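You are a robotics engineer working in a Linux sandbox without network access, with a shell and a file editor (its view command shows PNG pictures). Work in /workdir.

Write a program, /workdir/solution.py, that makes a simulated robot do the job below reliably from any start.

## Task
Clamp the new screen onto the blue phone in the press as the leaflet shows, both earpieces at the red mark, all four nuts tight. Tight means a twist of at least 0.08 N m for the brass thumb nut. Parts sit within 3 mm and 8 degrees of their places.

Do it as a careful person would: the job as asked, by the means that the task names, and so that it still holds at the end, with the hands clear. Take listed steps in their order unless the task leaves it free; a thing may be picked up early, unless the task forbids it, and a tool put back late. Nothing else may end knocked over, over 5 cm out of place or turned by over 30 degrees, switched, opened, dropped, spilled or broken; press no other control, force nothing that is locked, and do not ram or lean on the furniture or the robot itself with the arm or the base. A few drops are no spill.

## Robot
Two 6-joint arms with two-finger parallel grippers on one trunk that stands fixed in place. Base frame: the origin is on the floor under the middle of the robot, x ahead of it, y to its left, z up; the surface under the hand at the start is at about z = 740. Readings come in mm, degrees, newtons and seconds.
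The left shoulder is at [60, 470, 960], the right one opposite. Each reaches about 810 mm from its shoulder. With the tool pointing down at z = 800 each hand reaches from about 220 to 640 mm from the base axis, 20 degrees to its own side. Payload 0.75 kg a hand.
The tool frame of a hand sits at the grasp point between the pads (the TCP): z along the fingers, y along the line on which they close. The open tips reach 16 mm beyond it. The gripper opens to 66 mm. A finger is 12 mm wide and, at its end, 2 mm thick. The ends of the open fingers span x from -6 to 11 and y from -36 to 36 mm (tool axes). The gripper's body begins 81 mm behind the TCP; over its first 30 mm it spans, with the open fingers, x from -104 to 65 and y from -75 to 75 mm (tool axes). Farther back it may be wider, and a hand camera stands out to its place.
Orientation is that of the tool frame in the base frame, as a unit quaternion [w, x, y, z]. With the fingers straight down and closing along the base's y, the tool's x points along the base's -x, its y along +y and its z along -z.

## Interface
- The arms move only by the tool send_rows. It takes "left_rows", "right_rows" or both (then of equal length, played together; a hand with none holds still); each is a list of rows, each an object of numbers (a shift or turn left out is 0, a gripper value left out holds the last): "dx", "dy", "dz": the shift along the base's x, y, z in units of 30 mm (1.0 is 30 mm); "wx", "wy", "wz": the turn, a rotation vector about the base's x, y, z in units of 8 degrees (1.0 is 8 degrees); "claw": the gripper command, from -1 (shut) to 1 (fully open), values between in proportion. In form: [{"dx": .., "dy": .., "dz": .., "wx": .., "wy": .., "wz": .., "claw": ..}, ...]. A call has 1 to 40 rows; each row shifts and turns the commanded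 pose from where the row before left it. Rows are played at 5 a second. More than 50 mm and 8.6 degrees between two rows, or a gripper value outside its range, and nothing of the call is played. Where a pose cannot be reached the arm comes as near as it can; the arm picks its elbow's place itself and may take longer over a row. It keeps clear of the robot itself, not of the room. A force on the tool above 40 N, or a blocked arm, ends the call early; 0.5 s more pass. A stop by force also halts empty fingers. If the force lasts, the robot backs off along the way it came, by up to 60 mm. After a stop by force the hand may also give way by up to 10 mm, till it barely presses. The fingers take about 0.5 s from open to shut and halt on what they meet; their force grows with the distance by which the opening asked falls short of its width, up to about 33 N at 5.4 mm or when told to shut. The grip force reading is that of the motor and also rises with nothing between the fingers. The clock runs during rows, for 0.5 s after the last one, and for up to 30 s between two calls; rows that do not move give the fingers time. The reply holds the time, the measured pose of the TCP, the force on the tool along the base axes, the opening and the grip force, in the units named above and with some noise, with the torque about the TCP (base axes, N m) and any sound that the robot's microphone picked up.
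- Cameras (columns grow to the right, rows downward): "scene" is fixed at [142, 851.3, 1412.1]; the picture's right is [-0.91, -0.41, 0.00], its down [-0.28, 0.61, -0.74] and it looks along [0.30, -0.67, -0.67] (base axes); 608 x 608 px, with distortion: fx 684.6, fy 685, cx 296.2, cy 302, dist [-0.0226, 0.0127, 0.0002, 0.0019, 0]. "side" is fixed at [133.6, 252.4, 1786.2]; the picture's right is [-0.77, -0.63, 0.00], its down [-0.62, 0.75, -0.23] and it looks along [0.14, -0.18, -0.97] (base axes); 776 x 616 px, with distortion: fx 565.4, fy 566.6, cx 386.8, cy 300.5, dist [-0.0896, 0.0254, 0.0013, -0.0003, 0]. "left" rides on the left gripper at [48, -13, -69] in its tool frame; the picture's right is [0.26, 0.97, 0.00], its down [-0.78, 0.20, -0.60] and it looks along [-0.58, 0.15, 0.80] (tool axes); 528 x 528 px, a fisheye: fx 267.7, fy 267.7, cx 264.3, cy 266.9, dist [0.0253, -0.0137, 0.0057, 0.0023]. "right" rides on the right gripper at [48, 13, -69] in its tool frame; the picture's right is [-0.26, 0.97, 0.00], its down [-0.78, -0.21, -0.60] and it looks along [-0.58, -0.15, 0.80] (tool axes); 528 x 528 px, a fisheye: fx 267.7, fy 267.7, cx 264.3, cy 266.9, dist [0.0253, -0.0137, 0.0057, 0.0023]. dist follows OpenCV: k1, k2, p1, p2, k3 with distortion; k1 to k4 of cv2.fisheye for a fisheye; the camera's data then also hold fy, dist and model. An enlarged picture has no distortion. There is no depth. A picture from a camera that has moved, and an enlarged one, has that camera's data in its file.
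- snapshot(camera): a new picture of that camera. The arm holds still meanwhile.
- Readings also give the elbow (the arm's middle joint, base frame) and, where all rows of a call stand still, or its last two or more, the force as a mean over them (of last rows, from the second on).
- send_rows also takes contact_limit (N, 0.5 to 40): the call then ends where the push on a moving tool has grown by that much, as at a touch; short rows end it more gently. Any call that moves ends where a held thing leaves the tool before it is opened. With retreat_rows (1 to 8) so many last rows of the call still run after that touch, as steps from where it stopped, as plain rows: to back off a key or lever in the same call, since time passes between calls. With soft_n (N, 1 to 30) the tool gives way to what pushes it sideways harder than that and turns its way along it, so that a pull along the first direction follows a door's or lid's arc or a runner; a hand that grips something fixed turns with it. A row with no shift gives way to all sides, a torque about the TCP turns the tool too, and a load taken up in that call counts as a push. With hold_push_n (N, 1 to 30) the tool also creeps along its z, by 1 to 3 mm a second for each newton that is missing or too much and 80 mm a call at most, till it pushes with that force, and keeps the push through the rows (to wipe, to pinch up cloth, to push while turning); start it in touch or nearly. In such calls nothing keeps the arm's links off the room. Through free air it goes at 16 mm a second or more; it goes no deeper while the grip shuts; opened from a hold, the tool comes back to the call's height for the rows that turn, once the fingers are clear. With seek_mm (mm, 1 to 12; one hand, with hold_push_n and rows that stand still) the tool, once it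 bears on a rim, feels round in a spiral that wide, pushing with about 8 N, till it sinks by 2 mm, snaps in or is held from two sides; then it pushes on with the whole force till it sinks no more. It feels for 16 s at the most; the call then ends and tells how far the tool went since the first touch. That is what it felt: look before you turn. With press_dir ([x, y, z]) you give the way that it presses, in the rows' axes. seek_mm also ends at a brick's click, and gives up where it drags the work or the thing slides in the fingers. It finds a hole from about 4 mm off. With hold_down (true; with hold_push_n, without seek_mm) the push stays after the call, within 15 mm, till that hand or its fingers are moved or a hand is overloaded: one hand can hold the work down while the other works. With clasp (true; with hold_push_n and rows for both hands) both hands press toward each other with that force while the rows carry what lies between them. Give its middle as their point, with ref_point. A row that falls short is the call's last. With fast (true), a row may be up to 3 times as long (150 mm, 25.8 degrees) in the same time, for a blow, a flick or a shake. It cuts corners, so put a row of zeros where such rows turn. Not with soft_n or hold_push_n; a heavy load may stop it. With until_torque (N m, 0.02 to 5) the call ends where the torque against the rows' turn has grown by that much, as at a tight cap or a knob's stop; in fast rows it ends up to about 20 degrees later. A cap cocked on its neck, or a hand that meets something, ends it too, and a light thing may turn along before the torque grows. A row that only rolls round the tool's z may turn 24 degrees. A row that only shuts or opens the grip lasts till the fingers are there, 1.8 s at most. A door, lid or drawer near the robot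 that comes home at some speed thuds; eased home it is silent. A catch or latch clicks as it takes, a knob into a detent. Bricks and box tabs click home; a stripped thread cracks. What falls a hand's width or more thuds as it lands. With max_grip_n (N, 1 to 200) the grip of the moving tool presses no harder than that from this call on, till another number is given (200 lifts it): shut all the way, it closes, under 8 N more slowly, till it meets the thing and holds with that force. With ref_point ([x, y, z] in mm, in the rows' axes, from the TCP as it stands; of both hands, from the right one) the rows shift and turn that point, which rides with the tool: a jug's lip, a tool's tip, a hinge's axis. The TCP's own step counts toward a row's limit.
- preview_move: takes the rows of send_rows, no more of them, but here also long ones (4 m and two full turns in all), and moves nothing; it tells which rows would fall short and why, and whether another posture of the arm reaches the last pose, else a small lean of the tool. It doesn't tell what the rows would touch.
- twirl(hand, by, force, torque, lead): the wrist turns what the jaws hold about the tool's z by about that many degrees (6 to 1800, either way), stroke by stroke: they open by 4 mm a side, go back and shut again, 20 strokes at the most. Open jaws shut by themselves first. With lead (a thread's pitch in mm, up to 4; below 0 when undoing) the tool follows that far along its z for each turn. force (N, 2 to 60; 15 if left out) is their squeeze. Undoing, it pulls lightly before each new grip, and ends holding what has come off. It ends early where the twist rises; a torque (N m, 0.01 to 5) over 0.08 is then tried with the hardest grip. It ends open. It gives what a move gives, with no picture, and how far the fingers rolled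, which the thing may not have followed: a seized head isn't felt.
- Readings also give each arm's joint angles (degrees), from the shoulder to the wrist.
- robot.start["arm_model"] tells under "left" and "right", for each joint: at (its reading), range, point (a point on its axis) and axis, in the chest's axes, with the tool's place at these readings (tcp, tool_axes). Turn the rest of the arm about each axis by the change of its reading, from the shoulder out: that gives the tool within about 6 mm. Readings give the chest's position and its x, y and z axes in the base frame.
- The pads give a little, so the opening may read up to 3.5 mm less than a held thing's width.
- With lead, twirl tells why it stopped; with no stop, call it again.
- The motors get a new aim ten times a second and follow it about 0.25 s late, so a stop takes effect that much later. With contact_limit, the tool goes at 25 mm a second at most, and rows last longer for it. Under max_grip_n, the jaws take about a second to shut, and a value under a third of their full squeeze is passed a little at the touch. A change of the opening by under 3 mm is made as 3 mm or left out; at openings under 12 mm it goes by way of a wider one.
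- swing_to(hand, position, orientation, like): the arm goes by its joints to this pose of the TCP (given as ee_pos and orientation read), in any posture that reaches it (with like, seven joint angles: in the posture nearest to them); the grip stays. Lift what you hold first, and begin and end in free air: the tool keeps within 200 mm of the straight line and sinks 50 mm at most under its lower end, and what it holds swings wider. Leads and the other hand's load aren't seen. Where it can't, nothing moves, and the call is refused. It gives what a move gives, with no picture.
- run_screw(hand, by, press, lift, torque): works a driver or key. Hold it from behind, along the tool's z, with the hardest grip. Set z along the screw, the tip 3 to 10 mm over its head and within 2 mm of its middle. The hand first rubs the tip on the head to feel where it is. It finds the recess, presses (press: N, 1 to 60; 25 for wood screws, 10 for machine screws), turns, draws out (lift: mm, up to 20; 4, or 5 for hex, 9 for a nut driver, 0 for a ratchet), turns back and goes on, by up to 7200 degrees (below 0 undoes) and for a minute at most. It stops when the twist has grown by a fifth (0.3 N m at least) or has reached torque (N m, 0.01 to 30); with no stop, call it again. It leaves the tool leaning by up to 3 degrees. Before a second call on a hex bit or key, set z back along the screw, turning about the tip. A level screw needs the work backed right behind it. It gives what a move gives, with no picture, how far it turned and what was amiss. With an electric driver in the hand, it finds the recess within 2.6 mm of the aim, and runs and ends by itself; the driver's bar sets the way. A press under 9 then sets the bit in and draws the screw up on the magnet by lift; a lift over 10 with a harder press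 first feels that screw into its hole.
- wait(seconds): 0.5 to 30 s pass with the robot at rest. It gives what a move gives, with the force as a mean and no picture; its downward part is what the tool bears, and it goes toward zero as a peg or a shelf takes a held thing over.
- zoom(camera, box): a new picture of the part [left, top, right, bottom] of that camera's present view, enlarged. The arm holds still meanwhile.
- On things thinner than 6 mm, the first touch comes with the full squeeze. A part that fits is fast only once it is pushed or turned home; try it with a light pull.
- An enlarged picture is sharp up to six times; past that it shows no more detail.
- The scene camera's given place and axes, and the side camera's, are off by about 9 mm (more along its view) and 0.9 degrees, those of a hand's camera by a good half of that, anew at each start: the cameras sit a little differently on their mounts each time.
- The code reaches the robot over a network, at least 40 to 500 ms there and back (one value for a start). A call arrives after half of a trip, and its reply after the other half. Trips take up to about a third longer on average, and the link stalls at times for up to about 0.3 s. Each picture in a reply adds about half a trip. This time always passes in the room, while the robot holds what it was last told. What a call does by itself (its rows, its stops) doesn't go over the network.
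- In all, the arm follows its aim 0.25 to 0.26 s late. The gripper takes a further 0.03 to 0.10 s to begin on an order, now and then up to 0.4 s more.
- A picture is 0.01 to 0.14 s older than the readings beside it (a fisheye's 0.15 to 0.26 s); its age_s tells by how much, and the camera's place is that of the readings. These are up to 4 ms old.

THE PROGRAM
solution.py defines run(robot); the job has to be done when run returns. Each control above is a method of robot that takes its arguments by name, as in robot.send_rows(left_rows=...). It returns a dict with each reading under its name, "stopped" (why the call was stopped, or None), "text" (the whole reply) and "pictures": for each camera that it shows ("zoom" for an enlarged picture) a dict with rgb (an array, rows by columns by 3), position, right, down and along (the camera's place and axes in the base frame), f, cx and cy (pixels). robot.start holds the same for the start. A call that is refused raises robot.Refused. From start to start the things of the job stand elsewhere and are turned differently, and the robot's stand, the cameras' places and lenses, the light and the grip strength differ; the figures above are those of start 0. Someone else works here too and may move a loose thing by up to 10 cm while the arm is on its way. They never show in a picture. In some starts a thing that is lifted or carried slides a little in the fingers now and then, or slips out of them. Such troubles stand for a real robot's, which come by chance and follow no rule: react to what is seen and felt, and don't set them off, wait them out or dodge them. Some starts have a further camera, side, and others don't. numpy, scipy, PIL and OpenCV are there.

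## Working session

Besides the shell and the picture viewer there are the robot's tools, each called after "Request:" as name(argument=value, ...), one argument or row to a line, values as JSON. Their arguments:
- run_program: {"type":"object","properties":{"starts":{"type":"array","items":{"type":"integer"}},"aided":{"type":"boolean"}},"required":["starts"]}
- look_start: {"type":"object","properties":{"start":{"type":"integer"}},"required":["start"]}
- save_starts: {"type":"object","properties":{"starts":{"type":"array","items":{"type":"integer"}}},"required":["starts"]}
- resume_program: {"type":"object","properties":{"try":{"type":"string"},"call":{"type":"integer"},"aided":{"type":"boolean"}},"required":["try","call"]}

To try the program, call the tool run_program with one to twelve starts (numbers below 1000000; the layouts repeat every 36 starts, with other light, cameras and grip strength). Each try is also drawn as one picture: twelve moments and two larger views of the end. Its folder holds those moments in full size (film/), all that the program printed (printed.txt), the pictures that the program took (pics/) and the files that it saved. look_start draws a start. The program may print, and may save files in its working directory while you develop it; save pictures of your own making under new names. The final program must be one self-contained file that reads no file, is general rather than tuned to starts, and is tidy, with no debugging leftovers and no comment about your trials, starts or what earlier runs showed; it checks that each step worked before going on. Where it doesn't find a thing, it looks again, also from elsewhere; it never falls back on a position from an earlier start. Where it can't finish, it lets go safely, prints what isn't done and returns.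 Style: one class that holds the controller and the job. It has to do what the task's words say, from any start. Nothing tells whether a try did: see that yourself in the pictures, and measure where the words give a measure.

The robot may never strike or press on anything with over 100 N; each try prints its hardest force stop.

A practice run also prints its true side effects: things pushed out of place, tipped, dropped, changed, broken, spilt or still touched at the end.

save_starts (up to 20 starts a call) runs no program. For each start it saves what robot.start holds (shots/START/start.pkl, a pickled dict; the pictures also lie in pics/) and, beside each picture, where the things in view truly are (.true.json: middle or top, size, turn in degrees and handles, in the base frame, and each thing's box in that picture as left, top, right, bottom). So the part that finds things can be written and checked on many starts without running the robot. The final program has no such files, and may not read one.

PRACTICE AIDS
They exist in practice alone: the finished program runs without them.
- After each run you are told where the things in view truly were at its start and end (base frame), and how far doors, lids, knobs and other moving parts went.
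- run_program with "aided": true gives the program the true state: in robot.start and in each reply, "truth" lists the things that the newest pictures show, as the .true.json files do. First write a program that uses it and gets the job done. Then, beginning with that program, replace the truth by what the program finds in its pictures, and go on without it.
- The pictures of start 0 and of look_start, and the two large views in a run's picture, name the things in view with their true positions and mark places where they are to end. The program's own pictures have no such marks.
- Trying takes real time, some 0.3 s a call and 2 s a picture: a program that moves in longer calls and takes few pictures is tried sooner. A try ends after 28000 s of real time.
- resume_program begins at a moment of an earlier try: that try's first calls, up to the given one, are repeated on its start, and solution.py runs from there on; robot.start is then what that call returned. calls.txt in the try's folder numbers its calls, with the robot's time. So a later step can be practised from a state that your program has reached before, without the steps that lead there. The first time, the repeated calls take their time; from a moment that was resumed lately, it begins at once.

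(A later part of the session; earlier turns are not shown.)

```bash
cd /workdir && cat src/c_look.py src/d_find.py
```

```text
    # ------------------------------------------------------------------ looking

    def camera(self, hand):
        return self.tool(hand) @ hand.mount

    def look(self, hand):
        pic = self.robot.snapshot(camera=hand.side)['pictures'][hand.side]
        if hand.cast is None:
            hand.lens, hand.cast = pic, colour_cast(pic)
        return balance(pic, hand.cast)

    def close_up(self, hand, points, margin=10):
        """An enlarged picture of the region round these points."""
        pixels = project(hand.lens, carry(inv(self.camera(hand)), points))
        size = hand.lens['rgb'].shape[0]
        low, high = np.clip(pixels.min(0), 0, size), np.clip(pixels.max(0), 0, size)
        half = np.clip((high - low).max() / 2 + margin, 45, 190)
        middle = np.clip((low + high) / 2, half, size - half)
        frame = [int(v) for v in (*(middle - half), *(middle + half))]
        return balance(self.robot.zoom(camera=hand.side, box=frame)['pictures']['zoom'], hand.cast)

    def measure(self, hand, pics, shape, guess, spread, others=(), **options):
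        """Fit a shape near a pose in the base frame; place is where it is found."""
        camera = self.camera(hand)
        others = [([solid(layers(*finger(self.opening(hand), sign))) for sign in (-1, 1)], inv(hand.mount)),
                  *((other.kind.shape, inv(camera) @ other.pose) for other in others)]
        seen = fit(pics, shape, inv(camera) @ guess, spread, others, **options)
        seen.place = camera @ seen.pose
        return seen

    def viewpoints(self, hand, point, distances, leans):
        """Poses of the tool, clear of all on the table, from which its camera has a free sight of a point."""
        for distance, lean, yaw in product(distances, leans, range(-180, 180, 30)):
            for toward in np.radians(np.arange(0, 360, 45) if lean else [0]):
                direction = np.cos(toward), np.sin(toward), -1 / np.tan(np.radians(max(lean, 1e-6)))
                pose = shift(*point) @ pointing(np.array(direction), yaw) @ shift(*-MOUNT[hand.side][:3, 3] - distance * SIGHT)
                if pose[2, 3] > PRESS_TOP + 90 and 200 < pose[0, 3] < point[0] + 30 and self.reaches(hand, pose, 8):
                    yield pose

    def view(self, hand, spot, distance=270, yaw=0, leans=(0, 14, 28, 40)):
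        """Point the hand's camera at a spot on the table, at the first lean that the arm can; tell whether it can."""
        for lean in leans:
            views = list(self.viewpoints(hand, (*spot, TABLE), [distance], [lean]))
            if views:
                self.travel(hand, min(views, key=lambda pose: np.linalg.norm(gap(pose, turn(z=yaw) @ DOWN)[3:])), still=2)
                return True
        return False

    # ------------------------------------------------------------------ calibrating

    def load(self, pose):
        """The things in the press, if that stands at this pose."""
        return [Record(kind=thing.kind, pose=pose @ thing.slot) for thing in self.things if thing.slot is not None]

    def sight_press(self, hand, error):
        """Measure the press, which may be off by error, and keep the sighting for the calibration."""
        pic = self.look(hand)
        guesses = self.stands[-1:] + [guess for _, guess in search(pic, self.camera(hand), PRESS, PRESS_TOP, 3.5)]
        spans = [span for span in SPANS if span <= error]
        fits = [self.measure(hand, [pic], PRESS.shape, guess, np.array([3, 3, 3, 1, 1, 1]) * error / 3,
                             self.load(guess), spans=spans) for guess in guesses]
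        best = max(fits, key=lambda seen: seen.hits, default=None)
        if best is None or best.share < 0.55 or best.hits < 60:
            return False
        if not self.stands or self.things:
            self.note_press(best.place)
        blur = np.linalg.inv(best.info) + np.diag(np.square([0.2, 0.2, 0.25, 0.15, 0.15, 0.08]))
        self.sightings.append(Record(hand=hand, joints=self.joints(hand) - hand.offsets, pose=best.pose,
                                     weight=np.linalg.cholesky(np.linalg.inv(blur)).T, stand=len(self.stands) - 1))
        self.calibrate()
        return True

    def note_press(self, place):
        """Give the press a new stand if it is seen well away from its last one."""
        place = level(*place[:2, 3], PRESS_TOP, heading(place))
        if not self.stands or np.abs(gap(place, self.stands[-1]) / [4, 4, 1, 1, 1, 2.5]).max() > 1:
            self.stands.append(place)
            self.calibrate()

    def calibrate(self):
        """Fit the joints' offsets, the cameras' mounts and each stand of the press to all sightings."""
        def misses(values):
            arms, stands = values[:24].reshape(2, 12), values[24:].reshape(-1, 3)
            rows = [(arms / [1.5, 1, 1, 3, 3, 3, 4, 4, 10, 0.5, 0.5, 0.5]).ravel() / 1.5, (values[24:] - start[24:]) / 50]
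            for seen in self.sightings:
                side, arm, (x, y, yaw) = seen.hand.side, arms[self.hands.index(seen.hand)], stands[seen.stand]
                camera = chain(side, seen.joints + arm[:6])[0] @ MOUNT[side] @ untwist(arm[6:])
                rows.append(seen.weight @ twist(inv(camera @ seen.pose) @ level(x, y, PRESS_TOP, yaw)))
            return np.concatenate(rows)

        start = np.concatenate([np.r_[hand.offsets, twist(inv(MOUNT[hand.side]) @ hand.mount)] for hand in self.hands]
                               + [(*stand[:2, 3], heading(stand)) for stand in self.stands])
        values = least_squares(misses, start, loss='soft_l1', f_scale=2, max_nfev=12, ftol=1e-4).x
        for hand, arm in zip(self.hands, values[:24].reshape(2, 12)):
            hand.offsets, hand.mount = arm[:6], MOUNT[hand.side] @ untwist(arm[6:])
        self.stands = [level(x, y, PRESS_TOP, yaw) for x, y, yaw in values[24:].reshape(-1, 3)]
        self.press.pose = self.stands[-1]
        for thing in self.things:
            if thing.slot is not None:
                thing.pose = self.press.pose @ thing.slot

    def find_press(self, hand):
        spots = [stand[:2, 3] for stand in self.stands[-1:]] + [(460, 60), (460, -60), (380, 160), (380, -160), (560, 0)]
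        if not any(self.view(hand, spot) and self.sight_press(hand, 15) for spot in spots):
            raise Trouble(f'the {hand.side} camera does not find the press')

    def study_press(self, hand, count):
        """Find the press, and sight it from postures that are as unlike each other as can be."""
        self.find_press(hand)
        views = list(self.viewpoints(hand, self.press.pose[:3, 3], (200, 260), (0, 14, 28)))
        if len(views) < 20:
            views += self.viewpoints(hand, self.press.pose[:3, 3], (200, 260, 320), (40, 50))
        postures = np.array([joints_for(hand.side, pose) for pose in views]) * POSTURE
        tried = [self.joints(hand) * POSTURE]
        for _ in range(3 * count):
            k = np.linalg.norm(postures[:, None] - tried, axis=2).min(1).argmax()
            tried.append(postures[k])
            if self.reaches(hand, views[k]):
                self.travel(hand, views[k], still=2)
                count -= self.sight_press(hand, 12 if len(tried) < 5 else 6)
            if not count:
                return
        raise Trouble(f'the {hand.side} camera does not see the press well enough')

    # ------------------------------------------------------------------ finding

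    def missing(self):
        return [kind for kind in PARTS if sum(thing.kind is kind for thing in self.things) < kind.count]

    def scan(self, spot, yaw):
        """Look at a spot; note where the table is bare, and return what may be the missing parts."""
        hand = self.hands[int(spot[1] < 0)]
        self.call_on(hand)
        if not self.view(hand, spot, yaw=yaw):
            return []
        pic, camera, found = self.look(hand), self.camera(hand), []
        near = np.linalg.norm(GRID - camera[:3, 3], axis=2) < 400
        self.bare |= near & coloured(top_view(pic, camera, GRID), BARE)
        occupied = covered([self.press, *self.trays, *self.things])
        for kind in self.missing():
            for rest in (TABLE, RAIL_TOP, RAIL_TOP + 25) if self.trays else (kind.rest,):
                for score, guess in search(pic, camera, kind, rest, 2 if kind in FLATS else 1.5):
                    piled = bool(self.trays) and (footprint(kind, guess) & occupied).any()
                    if piled or rest == (TABLE if self.trays else kind.rest):
                        spread = [3, 3, 10, 8, 8, 4] if piled else [3, 3, 1.5, 0.5, 0.5, 4]
                        seen = self.measure(hand, [pic], kind.shape, guess, spread, spans=SPANS[3 - 2 * piled:])
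                        pose = seen.place if piled else level(*seen.place[:2, 3], rest, heading(seen.place))
                        found.append(Record(kind=kind, pose=pose, merit=score * seen.share, slot=None, eye=camera[:3, 3]))
        return found

    def is_new(self, thing):
        """Whether a find is none of the known things; only a part that has fallen lies on others."""
        if not self.trays:
            return (footprint(thing.kind, thing.pose) & covered([self.press, *self.things])).sum() <= 5
        sight = unit(thing.pose[:3, 3] - thing.eye)
        return thing.pose[2, 3] > TABLE - 4 and all(
            np.linalg.norm(np.cross(other.pose[:3, 3] - thing.eye, sight)) > 14
            for other in self.things if other.slot is None or other.kind not in FLATS)

    def inspect(self, thing, yaw):
        """Take a close, slanting look at what may be a fallen small part, to tell whether it is and how it lies."""
        kind, spot, hand = thing.kind, thing.pose[:2, 3], self.hands[int(thing.pose[1, 3] < 0)]
        thing.merit = 0.0
        self.call_on(hand)
        if not self.view(hand, spot, 210, yaw, (28, 40, 14)):
            return
        pic = self.close_up(hand, thing.pose[:3, 3] + prism(rect(30, 30), 0, 20))
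        camera, occupied = self.camera(hand), covered([self.press, *self.trays, *self.things])
        piled = (footprint(kind, level(*spot, TABLE), 10) & occupied).any()
        for height in (TABLE, RAIL_TOP, RAIL_TOP + 25, RAIL_TOP + 42)[:4 if piled else 1]:
            for guess in match(pic, camera, kind, np.r_[spot, height], self.all_of(kind)):
                free = height == TABLE and not (footprint(kind, guess.pose) & occupied).any()
                seen = self.measure(hand, [pic], kind.whole, guess.pose, [2, 2, 2, 3, 3, 3] if free else [4, 4, 4, 8, 8, 8],
                                    self.neighbours(thing, guess.pose), spans=SPANS[4 if free else 3:])
                merit = 0.7 * seen.share + 0.3 * guess.score
                if merit > thing.merit:
                    base = seen.place @ inv(guess.rest)
                    thing.pose = level(*base[:2, 3], TABLE, heading(base)) @ guess.rest if free else seen.place
                    thing.merit, thing.eye = merit, camera[:3, 3]

    def sift(self, finds, yaw):
        """The first of these finds that proves to be the missing small part."""
        tried = []
        for thing in sorted(finds, key=lambda thing: -thing.merit):
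            if len(tried) < 4 and self.is_new(thing) and all(apart(thing.pose, pose) > 25 for pose in tried):
                tried.append(thing.pose)
                self.inspect(thing, yaw)
                if thing.merit > 0.55 and self.is_new(thing):
                    return [thing]
        return []

    def find_parts(self, last_seen=None):
        """Look for the missing parts, first where one was last seen, then all round the press."""
        x, y, _ = self.stands[0][:3, 3]
        around = [(max(270, x + dx), y + dy) for dx, dy in
                  ((-150, 110), (-150, 310), (50, 310), (50, 110), (50, -110), (50, -310), (-150, -310), (-150, -110))]
        rounds = [] if last_seen is None else [([last_seen[:2, 3]], yaw) for yaw in (0, 80, -80)]
        found = []
        for spots, yaw in rounds + [(sorted(around, key=lambda spot: spot[1] < 0), yaw) for yaw in (0, 60, -60)]:
            fresh = [thing for spot in spots for thing in self.scan(spot, yaw)]
            found += self.sift(fresh, yaw) if self.trays and self.missing()[0].rests else fresh
            for thing in sorted(found, key=lambda thing: (PARTS.index(thing.kind), -thing.merit)):
                if thing.merit > 0.55 and thing.kind in self.missing()[:1] and self.is_new(thing):
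                    self.things.append(thing)
            if not self.missing():
                self.trays = self.trays or [Record(kind=TRAY, pose=thing.pose) for thing in self.things
                                            if thing.kind in FLATS]
                self.bare |= covered([self.press, *self.trays, *self.things], 15)
                return
        raise Trouble(f'a {self.missing()[0].name} is not to be found')
```

```bash
cd /workdir && cat src/e_plan.py
```

```text
    # ------------------------------------------------------------------ planning

    def table(self):
        """The cells of the grid that are known to be table."""
        known = cv2.morphologyEx(np.uint8(self.bare), cv2.MORPH_CLOSE, np.ones((3, 3)))
        return cv2.morphologyEx(known, cv2.MORPH_OPEN, np.ones((7, 7))) > 0

    def clearance(self, thing, pose, grip):
        """How far the hand, open for a thing at this pose, stays from the table and all that stands round it."""
        points, room = hand_points(min(WIDEST, thing.kind.width + 14)), 9.0
        margins = 0.07 * (TIP - points[:, 2]) - 3
        points = carry(pose @ grip, points)
        if (points[:, 2] < TABLE + margins).any():
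            return 0.0
        underside = carry(pose, thing.kind.points)[:, 2].min() if tumbled(thing.kind, pose) else pose[2, 3]
        points[:, 2] = np.maximum(points[:, 2], underside + 6)
        for other in [self.press, *self.trays, *self.things]:
            if other is not thing and apart(other.pose, pose) < 220:
                local = carry(inv(other.pose), points)
                for body in other.kind.shape:
                    near = local[((local > body.points.min(0) - 9) & (local < body.points.max(0) + 9)).all(1)]
                    if body.opaque and len(near):
                        room = min(room, (near @ body.planes[:, :3].T + body.planes[:, 3]).max(1).min())
        return room

    def upright(self, kind):
        return {(hand, grip): grip.cost for hand in self.hands for grip in kind.grips if not grip.lean}

    def holds(self, thing, pose, ways=None, lifting=False):
        """The cost of each way, a hand and a grip, in which a thing can be lifted from a pose or laid there."""
        costs = {}
        for hand, grip in product(self.hands, thing.kind.grips) if ways is None else ways:
            held, tool = (pose, grip.pose) if lifting else (shift(z=max(0, -grip.tips)) @ pose, grip.laid)
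            if all(self.reaches(hand, shift(z=z) @ held @ tool, 5) for z in (0, 50)):
                room, joints = self.clearance(thing, held, tool), joints_for(hand.side, held @ tool)
                strain = max(0, 45 - joints[2]) + max(0, 35 - joints[4]) + max(0, abs(joints[5]) - 140) / 3
                doubt = 30 * lifting * max(0, self.failures[thing.kind.name, hand, grip.style] - 1)
                if room > 1:
                    costs[hand, grip] = grip.cost + 5 * max(0, 6 - room) + strain + doubt
        return costs

    def lifts(self, thing, pose):
        """The cost of each way to lift a thing, however it lies."""
        grips = list(turning_grips(thing.kind, pose)) if tumbled(thing.kind, pose) else thing.kind.grips
        return self.holds(thing, pose, product(self.hands, grips), lifting=True)

    def free_places(self, thing, near, keep_off, rest, step):
        """Poses on the bare table with room for a thing, and their detours; the nearest to a point first."""
        others = [self.press, *self.trays, *(other for other in self.things if other is not thing)]
        free = self.table() & ~covered(others) & ~keep_off
        spots = GRID[::3, ::3][(free & (GRID[..., 0] < self.stands[0][0, 3]))[::3, ::3]]
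        distances = np.linalg.norm(spots[:, :2] - near, axis=1)
        for k, yaw in product(np.argsort(distances), range(0, 360, step)):
            pose = level(*spots[k], yaw) @ rest
            if free[footprint(thing.kind, pose, 12)].all():
                yield pose, distances[k] - distances.min()

    def rightings(self, thing, keep_off):
        """Moves that stand a tumbled part upright, or else lay it where it can be turned further."""
        first, moves = self.lifts(thing, thing.pose), []
        for way in sorted(first, key=first.get)[:6]:
            hand, grip = way
            places = islice(self.free_places(thing, (350, -200 * SIDE[hand.side]), keep_off, grip.rest, 30), 0, 1500, 5)
            options = ((pose, cost) for pose, _ in places for cost in self.holds(thing, pose, [way]).values())
            for pose, cost in islice(options, 16):
                later = min(self.lifts(thing, pose).values(), default=400)
                moves.append(Record(thing=thing, way=way, goal=pose, slot=None, cost=first[way] + cost + later))
        return moves

    def stopovers(self, thing, onward, keep_off=np.False_):
        """Moves that lay a thing on the table, where it can be taken up again in one of the onward ways."""
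        def varied(costs):
            best = {(way[0], way[1].style): way for way in sorted(costs, key=costs.get, reverse=True)}
            return {way: costs[way] for way in best.values()}

        if tumbled(thing.kind, thing.pose):
            return self.rightings(thing, keep_off)
        first, onward, moves = varied(self.lifts(thing, thing.pose)), varied(onward), []
        one_arm = {hand for hand, _ in first} & {hand for hand, _ in onward}
        near, step = thing.pose[:2, 3] if one_arm else (150, 0), 30 if thing.kind.symmetry else 360
        for pose, detour in self.free_places(thing, near, keep_off, np.eye(4), step) if first else ():
            later = [cost + onward[way] for way, cost in self.holds(thing, pose, onward, lifting=True).items()]
            moves += [Record(thing=thing, way=way, goal=pose, slot=None,
                             cost=40 + cost + first[way] + min(later) + detour / 20)
                      for way, cost in (self.holds(thing, pose, first) if later else {}).items()]
            if len(moves) > 300:
                break
        return moves

    def in_the_way(self, area):
        return [thing for thing in self.things if thing.slot is None and (footprint(thing.kind, thing.pose) & area).any()]

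    def moves_out_of(self, area, spared=None):
        """Moves that take a loose thing out of an area of the table."""
        keep_off = cv2.dilate(np.uint8(area), np.ones((9, 9))) > 0
        choices = (self.stopovers(thing, self.upright(thing.kind), keep_off) for thing in self.in_the_way(area)
                   if thing is not spared)
        return next(filter(None, choices), [])

    def make_room(self, thing, onward):
        """Moves that let the hand get at a thing, and clear a place for its stopover."""
        hemmed = footprint(thing.kind, thing.pose, 45) & (not self.lifts(thing, thing.pose))
        everything = self.things
        self.things = [other for other in everything if other is thing or other.slot is not None or other.kind in FLATS]
        areas = [footprint(thing.kind, move.goal, 35) | hemmed for move in self.stopovers(thing, onward)]
        self.things = everything
        return self.moves_out_of(min(areas, key=lambda area: len(self.in_the_way(area))), thing) if areas else []

    def free_slots(self, kind):
        taken = [thing.slot for thing in self.things if thing.kind is kind and thing.slot is not None]
        return [slot for place in places(kind) for slot in place if all(apart(slot, other) > 20 for other in taken)]

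    def plan(self, kind):
        """The best next move for getting one more thing of a kind into the press."""
        slots = self.free_slots(kind)
        loose = [thing for thing in self.things if thing.kind is kind and thing.slot is None]
        ways = self.upright(kind) if kind is NUT else None
        ends = [self.holds(loose[0], self.press.pose @ slot, ways) for slot in slots]
        onward = {way: min(end.get(way, 999) for end in ends) for way in set().union(*ends)}
        fallen, moves = [thing for thing in loose if tumbled(kind, thing.pose)], []
        loose = fallen or loose
        for thing in () if fallen else loose:
            starts = self.holds(thing, thing.pose, onward, lifting=True)
            choice = len({hand for hand, _ in starts})
            moves += [Record(thing=thing, way=way, slot=slot, cost=starts[way] + end[way] + 10 * choice)
                      for slot, end in zip(slots, ends) for way in starts.keys() & end]
        for search_for in (self.stopovers, self.make_room):
            for thing in loose:
                if onward and min((move.cost for move in moves), default=999) > (85 if search_for == self.stopovers else 900):
                    moves += search_for(thing, onward)
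        if not moves:
            raise Trouble(f'there is no way to get the {kind.name} into the press')
        return min(moves, key=lambda move: move.cost)

    def awkwardness(self, pose):
        """How badly the arms would have to stretch, for the nuts and the flat parts, with the press at a pose."""
        def stretch(point, shoulder):
            return np.hypot(*(point - shoulder)[:2]) - 570

        cost = 0.0
        for post in carry(pose, layers((POST * CORNERS, 0))):
            beyond = min(stretch(post, shoulder) for shoulder in SHOULDER.values())
            cost += 0.5 * max(0, beyond) + 3 * max(0, beyond - 12)
        for thing in self.things:
            if thing.kind in (PHONE, SCREEN) and thing.slot is None:
                wrist = carry(pose, [(36 if thing.kind is PHONE else 64) * -np.sign(pose[0, 0]), 0, 0])
                cost += np.interp(stretch(wrist, SHOULDER['left' if thing.pose[1, 3] > pose[1, 3] else 'right']),
                                  [0, 12, 28, 200], [0, 5, 40, 70])
        return cost

    def displacement(self, pose):
        """How badly the press at a pose is out of its own place."""
        away, turned = apart(pose, self.stands[0]), abs(wrap(heading(pose) - heading(self.stands[0])))
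        return away / 4 + 3 * max(0, away - 36) + 3 * max(0, turned - 18)

    def plan_pulls(self, handles, badness):
        """The series of pulls at these things that lessens the badness of the press's pose at the least cost."""
        room = CELL * cv2.distanceTransform(np.uint8(self.table() & ~covered(self.trays)), cv2.DIST_L2, 3)
        rim, hitches = layers((np.vstack([rect(88, 68), rect(88, 23), rect(30, 68)]), 0)), {}
        for thing in handles:
            for grip in thing.kind.grips:
                local = inv(self.press.pose) @ thing.pose
                if abs(grip.lean) < 25 and self.clearance(thing, thing.pose, grip.pose) > 2:
                    hitches.setdefault(tuple(carry(local, grip.point) * [1, 1, 0]), []).append((thing, grip, local @ grip.pose))

        def crowding(pose):
            cells = np.clip(np.rint((carry(pose, rim) - GRID[0, 0])[:, :2] / CELL).astype(int), 0, np.array(room.shape) - 1)
            return 2 * np.maximum(0, 12 - room[tuple(cells.T)]).sum() + max(0, abs(wrap(heading(pose) - heading(self.stands[0]))) - 15)

        def manned(option):
            ways = sorted(product(self.hands, hitches[option.hitch]), 
                          key=lambda way: way[1][1].cost + 40 * abs((option.path[0] @ way[1][2])[:2, 0] @ option.way))
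            for hand, (thing, grip, tool) in ways:
                if all(self.reaches(hand, shift(z=z) @ pose @ tool, 15) for pose in option.path[::len(option.path) - 1] for z in (0, 50)):
                    option.pulls = option.pulls + [Record(hand=hand, thing=thing, grip=grip, path=option.path)]
                    return True
            return False

        best = Record(pulls=[], path=[self.press.pose], spent=0.0, cost=badness(self.press.pose))
        beam = [best]
        for _ in range(4):
            options = []
            for before, hitch, way, length in product(beam, hitches, disc(1, count=16), (20, 40, 65)):
                path = tow(before.path[-1], np.array(hitch), length * way)
                spent = before.spent + 8 + length / 30 + max(0, max(map(crowding, path[1::2] + path[-1:])) - crowding(path[0]))
                options.append(Record(pulls=before.pulls, hitch=hitch, way=way, path=path, spent=spent, cost=spent + badness(path[-1])))
            beam = list(islice(filter(manned, sorted(options, key=lambda option: option.cost)), 10))
            best = min([best, *beam], key=lambda option: option.cost)
        return best.pulls
```

```bash
cd /workdir && cat src/f_handle.py
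```

```text
    # ------------------------------------------------------------------ handling

    def neighbours(self, thing, pose):
        """The things that may hide a part of one at this pose."""
        return [other for other in [self.press, *self.things] if other is not thing
                and apart(other.pose, pose) < (45 if {other.kind.name, thing.kind.name} <= {STOP.name, NUT.name} else 110)]

    def picture_of(self, hand, kind, pose, margin):
        if kind is STOP or kind is NUT:
            return self.close_up(hand, carry(pose, kind.points), margin)
        return self.look(hand)

    def locate(self, hand, thing, error=5.0):
        """Look for a thing near where it is believed to lie; tell whether it is there."""
        kind, pic = thing.kind, self.picture_of(hand, thing.kind, thing.pose, 10 + 2 * error)
        spread = [error, error, *([6, 6, 6] if tilt(thing.pose) > 0.01 else [1, 0.4, 0.4]), error]
        seen = self.measure(hand, [pic], shape_at(kind, thing.pose), thing.pose, spread,
                            self.neighbours(thing, thing.pose), spans=[span for span in SPANS if span <= error])
        if seen.share < (0.35 if kind is PRESS else 0.5):
            return False
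        thing.pose = seen.place if tilt(seen.place) > 3 else level(*seen.place[:3, 3], heading(seen.place))
        return True

    def held_at(self, hand):
        return self.tool(hand) @ hand.hold

    def check_hold(self, hand, error=2.0):
        """Measure how the held thing sits in the fingers."""
        kind, guess = hand.held.kind, self.held_at(hand)
        pic, fits = self.picture_of(hand, kind, guess, 30), {}
        for doubt in error, 1, 9:
            lean = 0.7 if kind is NUT and doubt < 9 else 1.5 * doubt
            spread = [doubt, 1.5, doubt, 1, lean, 1] if kind in FLATS else [doubt, doubt, doubt, lean, lean, doubt]
            seen = self.measure(hand, [pic], shape_at(kind, hand.held.pose), guess, spread,
                                spans=[span for span in SPANS if span <= 1.5 * doubt])
            fits[seen] = seen.share - 0.02 * doubt
            if doubt == error and seen.share > 0.75:
                break
        seen = max(fits, key=fits.get)
        if seen.share < (0.25 if kind is PLATE else 0.5) or self.opening(hand) < kind.width - 4:
            raise Trouble(f'the {kind.name} has slipped')
        hand.hold = hand.mount @ seen.pose
        hand.held.pose = self.held_at(hand)

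    def straddle(self, hand, thing, grip):
        """Find a thing from close above, and bring the open fingers down round it."""
        kind = thing.kind
        self.call_on(hand)
        self.set_jaws(hand, WIDEST)
        self.travel(hand, shift(z=40) @ thing.pose @ grip.pose, still=2)
        if not self.locate(hand, thing):
            raise Trouble(f'the {kind.name} is not where it was')
        if kind.width + 14 < WIDEST:
            self.set_jaws(hand, kind.width + 14)
        goal = thing.pose @ grip.pose
        above = shift(z=kind.height + 4 - grip.tips) @ goal
        self.go(hand, above)
        self.settle(hand, above @ TIPS, TIPS, across=1.5, up=3, yaw=1.5, lean=1.5, tries=5)
        self.go(hand, goal, speed=10)
        self.settle(hand, goal @ TIPS, TIPS, across=1.0, up=1.2, yaw=0.8, tries=6)
        if kind.height - grip.tips < 4:
            self.lower(hand, TIPS, 2.5)

    def grasp(self, hand, kind):
        self.shut_jaws(hand, 14 if kind in (GREEN_PAD, BEZEL, SCREEN, YELLOW_PAD) else 200)
        if not -4 < self.opening(hand) - kind.width < (5 if kind is STOP else 2):
            raise Trouble(f'the fingers have missed the {kind.name}')

    def pick(self, hand, thing, grip):
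        self.straddle(hand, thing, grip)
        self.grasp(hand, thing.kind)
        hand.held, hand.origin = thing, self.tool(hand)
        hold = inv(hand.origin @ TIPS) @ thing.pose
        hand.hold = TIPS @ turn(*np.degrees(hold[1, 2] * np.cross([0, 1, 0], hold[:3, 2]))) @ hold
        self.go(hand, shift(z=35) @ hand.origin, speed=10, still=2)
        self.check_hold(hand, 3)

    def steer(self, hand, *poses, speed=4):
        """Move the held thing through these poses, also where it touches."""
        self.go(hand, *(pose @ inv(hand.hold) for pose in poses), speed=speed, touching=True)

    def let_go(self, hand):
        """Open the fingers a little, and rise straight up."""
        self.set_jaws(hand, self.opening(hand) + 10)
        hand.held = None
        self.go(hand, self.within_reach(hand, shift(z=50) @ self.tool(hand)), speed=15, still=2)

    def set_down(self, hand, tool):
        """Leave the held thing where the tool is at this pose."""
        self.travel(hand, shift(z=20) @ tool)
        self.go(hand, tool, speed=5, touching=True)
        self.let_go(hand)

    def overhang(self, hand):
        """How far the fingertips reach below the held thing."""
        return max(0.0, -(inv(hand.hold) @ TIPS)[2, 3])

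    def height(self, hand, slot):
        return self.held_at(hand)[2, 3] - slot[2, 3]

    def wiggle(self, hand, radius, sink=0.0):
        """Let the aim of the held thing circle and sink."""
        arc = np.linspace(0, 4 * np.pi, 13)
        path = np.c_[radius * np.sin(arc / 4) * np.cos(arc), radius * np.sin(arc / 4) * np.sin(arc), -sink * arc / arc[-1]]
        self.ease(hand, hand.hold, *np.diff(path, axis=0), speed=5)

    def slip_on(self, hand, slot, entry):
        """Lower the held thing over the pegs or posts whose tips stand entry above its slot."""
        sunk, loose = max(entry - 4, 1.4), 1 if hand.held.kind is NUT else 2
        for attempt in range(8):
            above = shift(*0.2 * attempt * np.array([np.cos(2.4 * attempt), np.sin(2.4 * attempt)]), entry + 3.5) @ slot
            self.go(hand, shift(z=8) @ above @ inv(hand.hold), above @ inv(hand.hold), speed=6)
            self.settle(hand, above, hand.hold, 0.6, 1.5, 0.5 if hand.held.kind.symmetry else 9)
            self.lower(hand, hand.hold, self.height(hand, slot) - entry + min(8, entry + 1))
            if self.height(hand, slot) > sunk:
                self.ease(hand, hand.hold, (*gap(self.held_at(hand), slot)[:2], 0))
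                self.wiggle(hand, 2 + loose / 2, 2)
            if self.height(hand, slot) < sunk:
                self.wiggle(hand, 1, self.height(hand, slot) + loose)
            self.check_hold(hand)
            held = self.held_at(hand)
            if self.height(hand, slot) < sunk and apart(held, slot) < 4 and tilt(held) < 4.5 * loose:
                return
        raise Trouble(f'the {hand.held.kind.name} does not go on')

    def dip(self, hand, slot, rim):
        """Dip one long edge of the held part between the stops, slide it to them, lower it and level it."""
        inward, side = np.sign(carry(inv(slot), SHOULDER[hand.side])[:2])
        edge, first, bottom = shift(y=29 * side), min(4, rim), rim - self.overhang(hand)

        def dipped(y, depth, roll):
            return slot @ shift(0.3 * inward, side * y, rim - depth) @ turn(x=-side * roll) @ inv(edge)

        self.go(hand, *(dipped(19, depth, 12) @ inv(hand.hold) for depth in (-20, -6)), speed=8)
        self.settle(hand, dipped(19, -6, 12) @ edge, hand.hold @ edge, 0.8, 2, 0.5)
        self.steer(hand, dipped(19, first, 12), *(dipped(30.5, first, roll) for roll in (12, 8, 5)))
        self.settle(hand, dipped(30, first, 5) @ edge, hand.hold @ edge, 0.5, 1.5, 0.5, tries=8)
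        depth = np.clip(bottom, first, 12)
        self.lower(hand, hand.hold, depth - first)
        self.steer(hand, dipped(29.5, depth, 0), dipped(29, bottom + 0.5, 0), speed=3)

    def lay_in(self, hand, slot):
        """Lay the held part between the stops; where an end stays on top of them, try again farther from it."""
        rim = self.press.pose[2, 3] + STOP.height - slot[2, 3]
        for _ in range(3):
            self.dip(hand, slot, rim)
            for _ in range(3):
                self.check_hold(hand)
                corners = carry(inv(slot) @ self.held_at(hand), layers((rect(60, 27), 0)))
                if corners[:, 2].max() < max(1.2, min(rim - 2, self.overhang(hand) + 5)):
                    return
                away = -unit(corners[:, 2] @ np.sign(corners[:, :2]))
                self.ease(hand, hand.hold, (*gap(self.held_at(hand), slot @ shift(*2 * away))[:2], 0))
                self.wiggle(hand, 2.5, 1)
            self.check_hold(hand)
            self.steer(hand, shift(z=rim + 8) @ self.held_at(hand))
            slot = slot @ shift(*1.2 * away)
        raise Trouble(f'the {hand.held.kind.name} does not go between the stops')

    def wound(self, hand):
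        """How far the wrist is rolled clockwise."""
        return SIDE[hand.side] * hand.aim[5]

    def spin(self, hand, nut):
        """Give a gripped nut that is still far from its seat a whole stroke at once."""
        left = nut.slot[2, 3] - THREAD_END - PITCH * STROKE / 180
        try:
            self.roll(hand, STROKE - self.wound(hand), until_torque=0.05)
        except Trouble:
            left = PITCH
        nut.slot = level(*nut.slot[:2, 3], THREAD_END + left)

    def knurl(self, hand, nut):
        """The angle at which the teeth of the gripped nut stand in the fingers."""
        pic = self.picture_of(hand, NUT, nut.pose, 15)
        seen = self.measure(hand, [pic], NUT.shape, nut.pose, [2, 2, 1, 0.5, 0.5, 1], spans=SPANS[4:])
        centred = inv(hand.mount) @ shift(*(hand.mount @ seen.pose)[:3, 3]) @ DOWN
        rings = [layers((disc(radius, count=360), NUT.height)) for radius in (10.3, 11.3, 11.6, 11.9)]
        colours = sample(pic['image'], project(pic, carry(centred, rings)))
        notches = np.linalg.norm(colours[1:] - colours[0], axis=2).sum(0)
        return np.angle(np.fft.rfft(notches)[TEETH], deg=True) / TEETH

    def wrench(self, hand, nut, friction):
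        """Turn the gripped nut in steps; it is tight once it resists and stays behind the hardest grip."""
        twists, step, angle = [], SMALL_STEP, self.knurl(hand, nut)
        while self.wound(hand) < STROKE - 8 and self.opening(hand) > NUT.width - 2.5:
            felt = self.roll(hand, step, still=1) - friction
            before, angle = angle, self.knurl(hand, nut)
            behind = (before - angle) % (360 / TEETH)
            self.log_step(hand, step, felt, behind)
            twists = twists + [felt] if step == SMALL_STEP and abs(behind - step) < 1.8 else []
            step = SMALL_STEP if abs(wrap(behind, 360 / TEETH)) > 1.8 or felt > 1.5 * TIGHT else BIG_STEP
            if len(twists) >= 3 and np.mean(twists[-3:]) > TIGHT:
                return True
        return False

    def centre(self, hand, nut, across):
        """Bring the tool's axis onto that of the straddled nut."""
        foot = self.tool(hand) @ shift(z=TIP + 3)
        self.settle(hand, shift(*gap(foot, nut.pose)[:3]) @ foot, shift(z=TIP + 3), across, 1.5, 5, 2, 4)

    def run_down(self, hand, nut):
        """Screw the straddled nut down till it is tight; the back strokes show the wrist's own friction."""
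        friction = []
        for _ in range(12):
            self.set_jaws(hand, NUT.width + 24)
            self.centre(hand, nut, 3)
            friction.append(self.roll(hand, -STROKE - self.wound(hand)))
            if not self.locate(hand, nut, 3):
                raise Trouble('the nut is not on its post')
            self.centre(hand, nut, 0.8)
            self.grasp(hand, NUT)
            if nut.slot[2, 3] > THREAD_END + 1.3 * PITCH:
                self.spin(hand, nut)
            elif self.wrench(hand, nut, np.median(friction)) and nut.pose[2, 3] < PRESS_TOP + THREAD_END + 3.5:
                return
            self.relax(hand)
        raise Trouble('the nut does not get tight')

    def pull(self, hand, path):
        """Drag the gripped press along a path, with a limited force that slants upward to ease the friction."""
        start, slack, done = self.tool(hand), hand.slack.copy(), 0
        tools, last = [pose @ inv(path[0]) @ start for pose in path], len(path) - 1
        step = gap(start, tools[-1])[:3] / last
        force, limit = 5 * unit(step[:2]), 14
        try:
            for ahead in range(2 * last + 10):
                goal = tools[int(np.clip(min(done + 1.6, 1 + ahead / 2), 1, last))]
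                miss = gap(self.tool(hand), goal)
                force += 0.2 * miss[:2]
                force *= min(1, limit / np.linalg.norm(force))
                lift = 0.85 * np.linalg.norm(force) + miss[2]
                hand.slack = slack + GIVE * (np.r_[force, lift] @ self.rates(hand, TIPS)[:3])
                self.go(hand, goal, speed=10, touching=True)
                limit = np.clip(limit + (27 - np.linalg.norm(self.now[hand.side + '_force'])) / 2, 2, 14)
                done = gap(start, self.tool(hand))[:3] @ step / (step @ step)
                if done > last - 0.4:
                    break
        finally:
            hand.slack = slack
            self.stands.append(path[int(np.clip(done + 0.5, 0, last))])
        self.go(hand, shift(z=start[2, 3] - self.tool(hand)[2, 3]) @ self.tool(hand), speed=10, touching=True)
```

```bash
cd /workdir && cat src/g_job.py
```

```text
    # ------------------------------------------------------------------ the job

    def aim_at(self, hand, slot):
        """Where a slot is as seen from close by, so that the arm's errors cancel."""
        others, pic = self.load(self.press.pose) + [hand.held] * bool(hand.held), self.look(hand)
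        near, far = (self.measure(hand, [pic], PRESS.shape, self.press.pose, [error, error, 1.5, 0.5, 0.5, error / 3],
                                  others, spans=[span for span in SPANS if span <= error]) for error in (4, 9))
        seen = far if far.share > near.share + 0.15 else near
        if seen.share < 0.35:
            raise Trouble('the press is not where it was')
        self.note_press(seen.place)
        return level(*seen.place[:3, 3], heading(seen.place)) @ slot

    def insert(self, hand, slot):
        """Put the held thing into its slot in the press, and see that it stays there."""
        thing, kind = hand.held, hand.held.kind
        entry = (PEG_TOP if kind is STOP else STOP.height + 12 if kind in FLATS else POST_TOP) - slot[2, 3]
        self.travel(hand, self.press.pose @ shift(z=entry + 14) @ slot @ inv(hand.hold), still=2)
        self.check_hold(hand, 4)
        goal = self.aim_at(hand, slot)
        if self.clearance(thing, self.press.pose @ shift(z=self.overhang(hand)) @ slot, inv(hand.hold)) < -1:
            raise Trouble(f'the {kind.name} sits askew in the fingers')
        if kind in FLATS:
            self.lay_in(hand, goal)
        else:
            self.slip_on(hand, goal, entry)
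        self.let_go(hand)
        if not self.sits_in(hand, thing, slot, goal):
            raise Trouble(f'the {kind.name} is not in its place')

    def sits_in(self, hand, thing, slot, goal):
        """Tell whether a thing is seen in a slot, which lies at goal as this camera sees it; if so, note it."""
        before, thing.pose = thing.pose, goal
        seated = (self.locate(hand, thing) and thing.pose[2, 3] < goal[2, 3] + 3
                  and apart(thing.pose, goal) < (2.5 if thing.kind in FLATS else 5))
        thing.pose, thing.slot = (self.press.pose @ slot, slot) if seated else (before, None)
        return seated

    def carry_out(self, move):
        (hand, grip), thing = move.way, move.thing
        self.pick(hand, thing, grip)
        if move.slot is None:
            self.set_down(hand, shift(z=self.overhang(hand)) @ move.goal @ inv(hand.hold))
            thing.pose = move.goal
        else:
            self.insert(hand, move.slot)

    def get_clear(self, hand):
        """Put back what the hand still holds, or else just let go."""
        self.relax(hand)
        if hand.held and self.opening(hand) > hand.held.kind.width - 4:
            self.set_down(hand, shift(z=2) @ hand.origin)
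        else:
            self.let_go(hand)

    def recover(self, hand, thing):
        """Get clear after trouble, and find the press and the thing again."""
        held = hand.held
        self.get_clear(hand)
        last_seen = self.tool(hand) if held else thing.pose
        self.set_jaws(hand, WIDEST)
        self.find_press(hand)
        if thing is self.press or thing.slot is not None and self.sits_in(hand, thing, thing.slot, self.aim_at(hand, thing.slot)):
            return
        self.things = [other for other in self.things if other is not thing]
        self.find_parts(last_seen)
        found = self.things[-1]
        for slot in self.free_slots(found.kind):
            miss = twist(inv(self.press.pose @ slot) @ found.pose) / [2.5, 2.5, 3, 3, 3, 4]
            if np.abs(miss[:2]).max() < 5 and tilt(found.pose) < 30 if found.kind is NUT else np.abs(miss).max() < 1:
                self.find_press(hand)
                self.sits_in(hand, found, slot, self.aim_at(hand, slot))
                return

    def attempt(self, hand, thing, step, *arguments):
        """Take a step in which a hand works on a thing; tell whether it has worked."""
        try:
            step(*arguments)
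            return True
        except Trouble as trouble:
            print(f'{trouble}; looking again')
        try:
            self.recover(hand, thing)
        except Trouble as trouble:
            print(f'{trouble}; looking again')
            self.recover(hand, thing)
        return False

    def make(self, move):
        hand, grip = move.way
        if not self.attempt(hand, move.thing, self.carry_out, move):
            self.failures[move.thing.kind.name, hand, grip.style] += 1

    def all_of(self, kind):
        return [thing for thing in self.things if thing.kind is kind]

    def fit_all(self, kind):
        """Get all things of a kind into the press."""
        for _ in range(10 * kind.count):
            if all(thing.slot is not None for thing in self.all_of(kind)):
                return
            self.make(self.plan(kind))
        raise Trouble(f'the {kind.name} cannot be fitted')

    def tighten(self, hand, nut, grip):
        self.straddle(hand, nut, grip)
        self.run_down(hand, nut)
        self.relax(hand)
        self.let_go(hand)
        nut.slot = level(*nut.slot[:2, 3], THREAD_END)
        nut.pose = self.press.pose @ nut.slot

    def loose_nuts(self):
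        return [nut for nut in self.all_of(NUT) if nut.slot[2, 3] > THREAD_END]

    def tighten_all(self):
        for attempt in range(10):
            self.fit_all(NUT)
            if not self.loose_nuts():
                return
            nut = self.loose_nuts()[attempt % len(self.loose_nuts())]
            costs = self.holds(nut, nut.pose, self.upright(NUT))
            if costs:
                hand, grip = min(costs, key=costs.get)
                self.attempt(hand, nut, self.tighten, hand, nut, grip)
        raise Trouble('not all nuts are tight')

    def tug(self, pull):
        self.straddle(pull.hand, pull.thing, pull.grip)
        self.grasp(pull.hand, pull.thing.kind)
        self.pull(pull.hand, pull.path)
        self.let_go(pull.hand)
        self.find_press(pull.hand)

    def shift_press(self, handles, badness):
        """Pull the press by these handles till its place is good enough, clearing its way first."""
        for _ in range(16):
            pulls = self.plan_pulls(handles, badness)
            if not pulls:
                return
            area = np.any([footprint(PRESS, pose, 15) for pull in pulls for pose in pull.path[1:]], axis=0)
            moves = self.moves_out_of(area)
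            if moves:
                self.make(min(moves, key=lambda move: move.cost))
            else:
                self.attempt(pulls[0].hand, self.press, self.tug, pulls[0])

    def prepare(self):
        """Calibrate both arms on the press, find the parts, and bring the press within reach."""
        for hand in self.hands:
            self.sync(hand)
        for hand in reversed(self.hands):
            self.call_on(hand)
            self.study_press(hand, 6)
        self.find_parts()
        self.shift_press([self.press], self.awkwardness)
        for hand in self.hands if apart(self.press.pose, self.stands[0]) > 80 else ():
            self.call_on(hand)
            self.study_press(hand, 3)

    def steps(self):
        return [('finding the press and the parts', self.prepare),
                *((f'fitting the {kind.name}' + 's' * (kind.count > 1), partial(self.fit_all, kind))
                  for kind in (STOP, *FLATS, BAR, NUT)),
                ('tightening the nuts', self.tighten_all),
                ('putting the press back', lambda: self.shift_press(self.all_of(BAR), self.displacement))]

    def work(self):
        steps = self.steps()
        try:
            while steps:
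                steps[0][1]()
                steps.pop(0)
            print('The screen is clamped onto the phone, and all four nuts are tight.')
        except (Trouble, self.robot.Refused) as trouble:
            print(f"Stopped because {trouble}. Not done: {', '.join(name for name, _ in steps)}.")
        for hand in self.hands:
            with suppress(Trouble, self.robot.Refused):
                if hand.held or self.tool(hand)[2, 3] < PRESS_TOP + POST_TOP + TIP + 10:
                    self.get_clear(hand)
                self.park(hand)


def run(robot):
    ScreenJob(robot).work()
```

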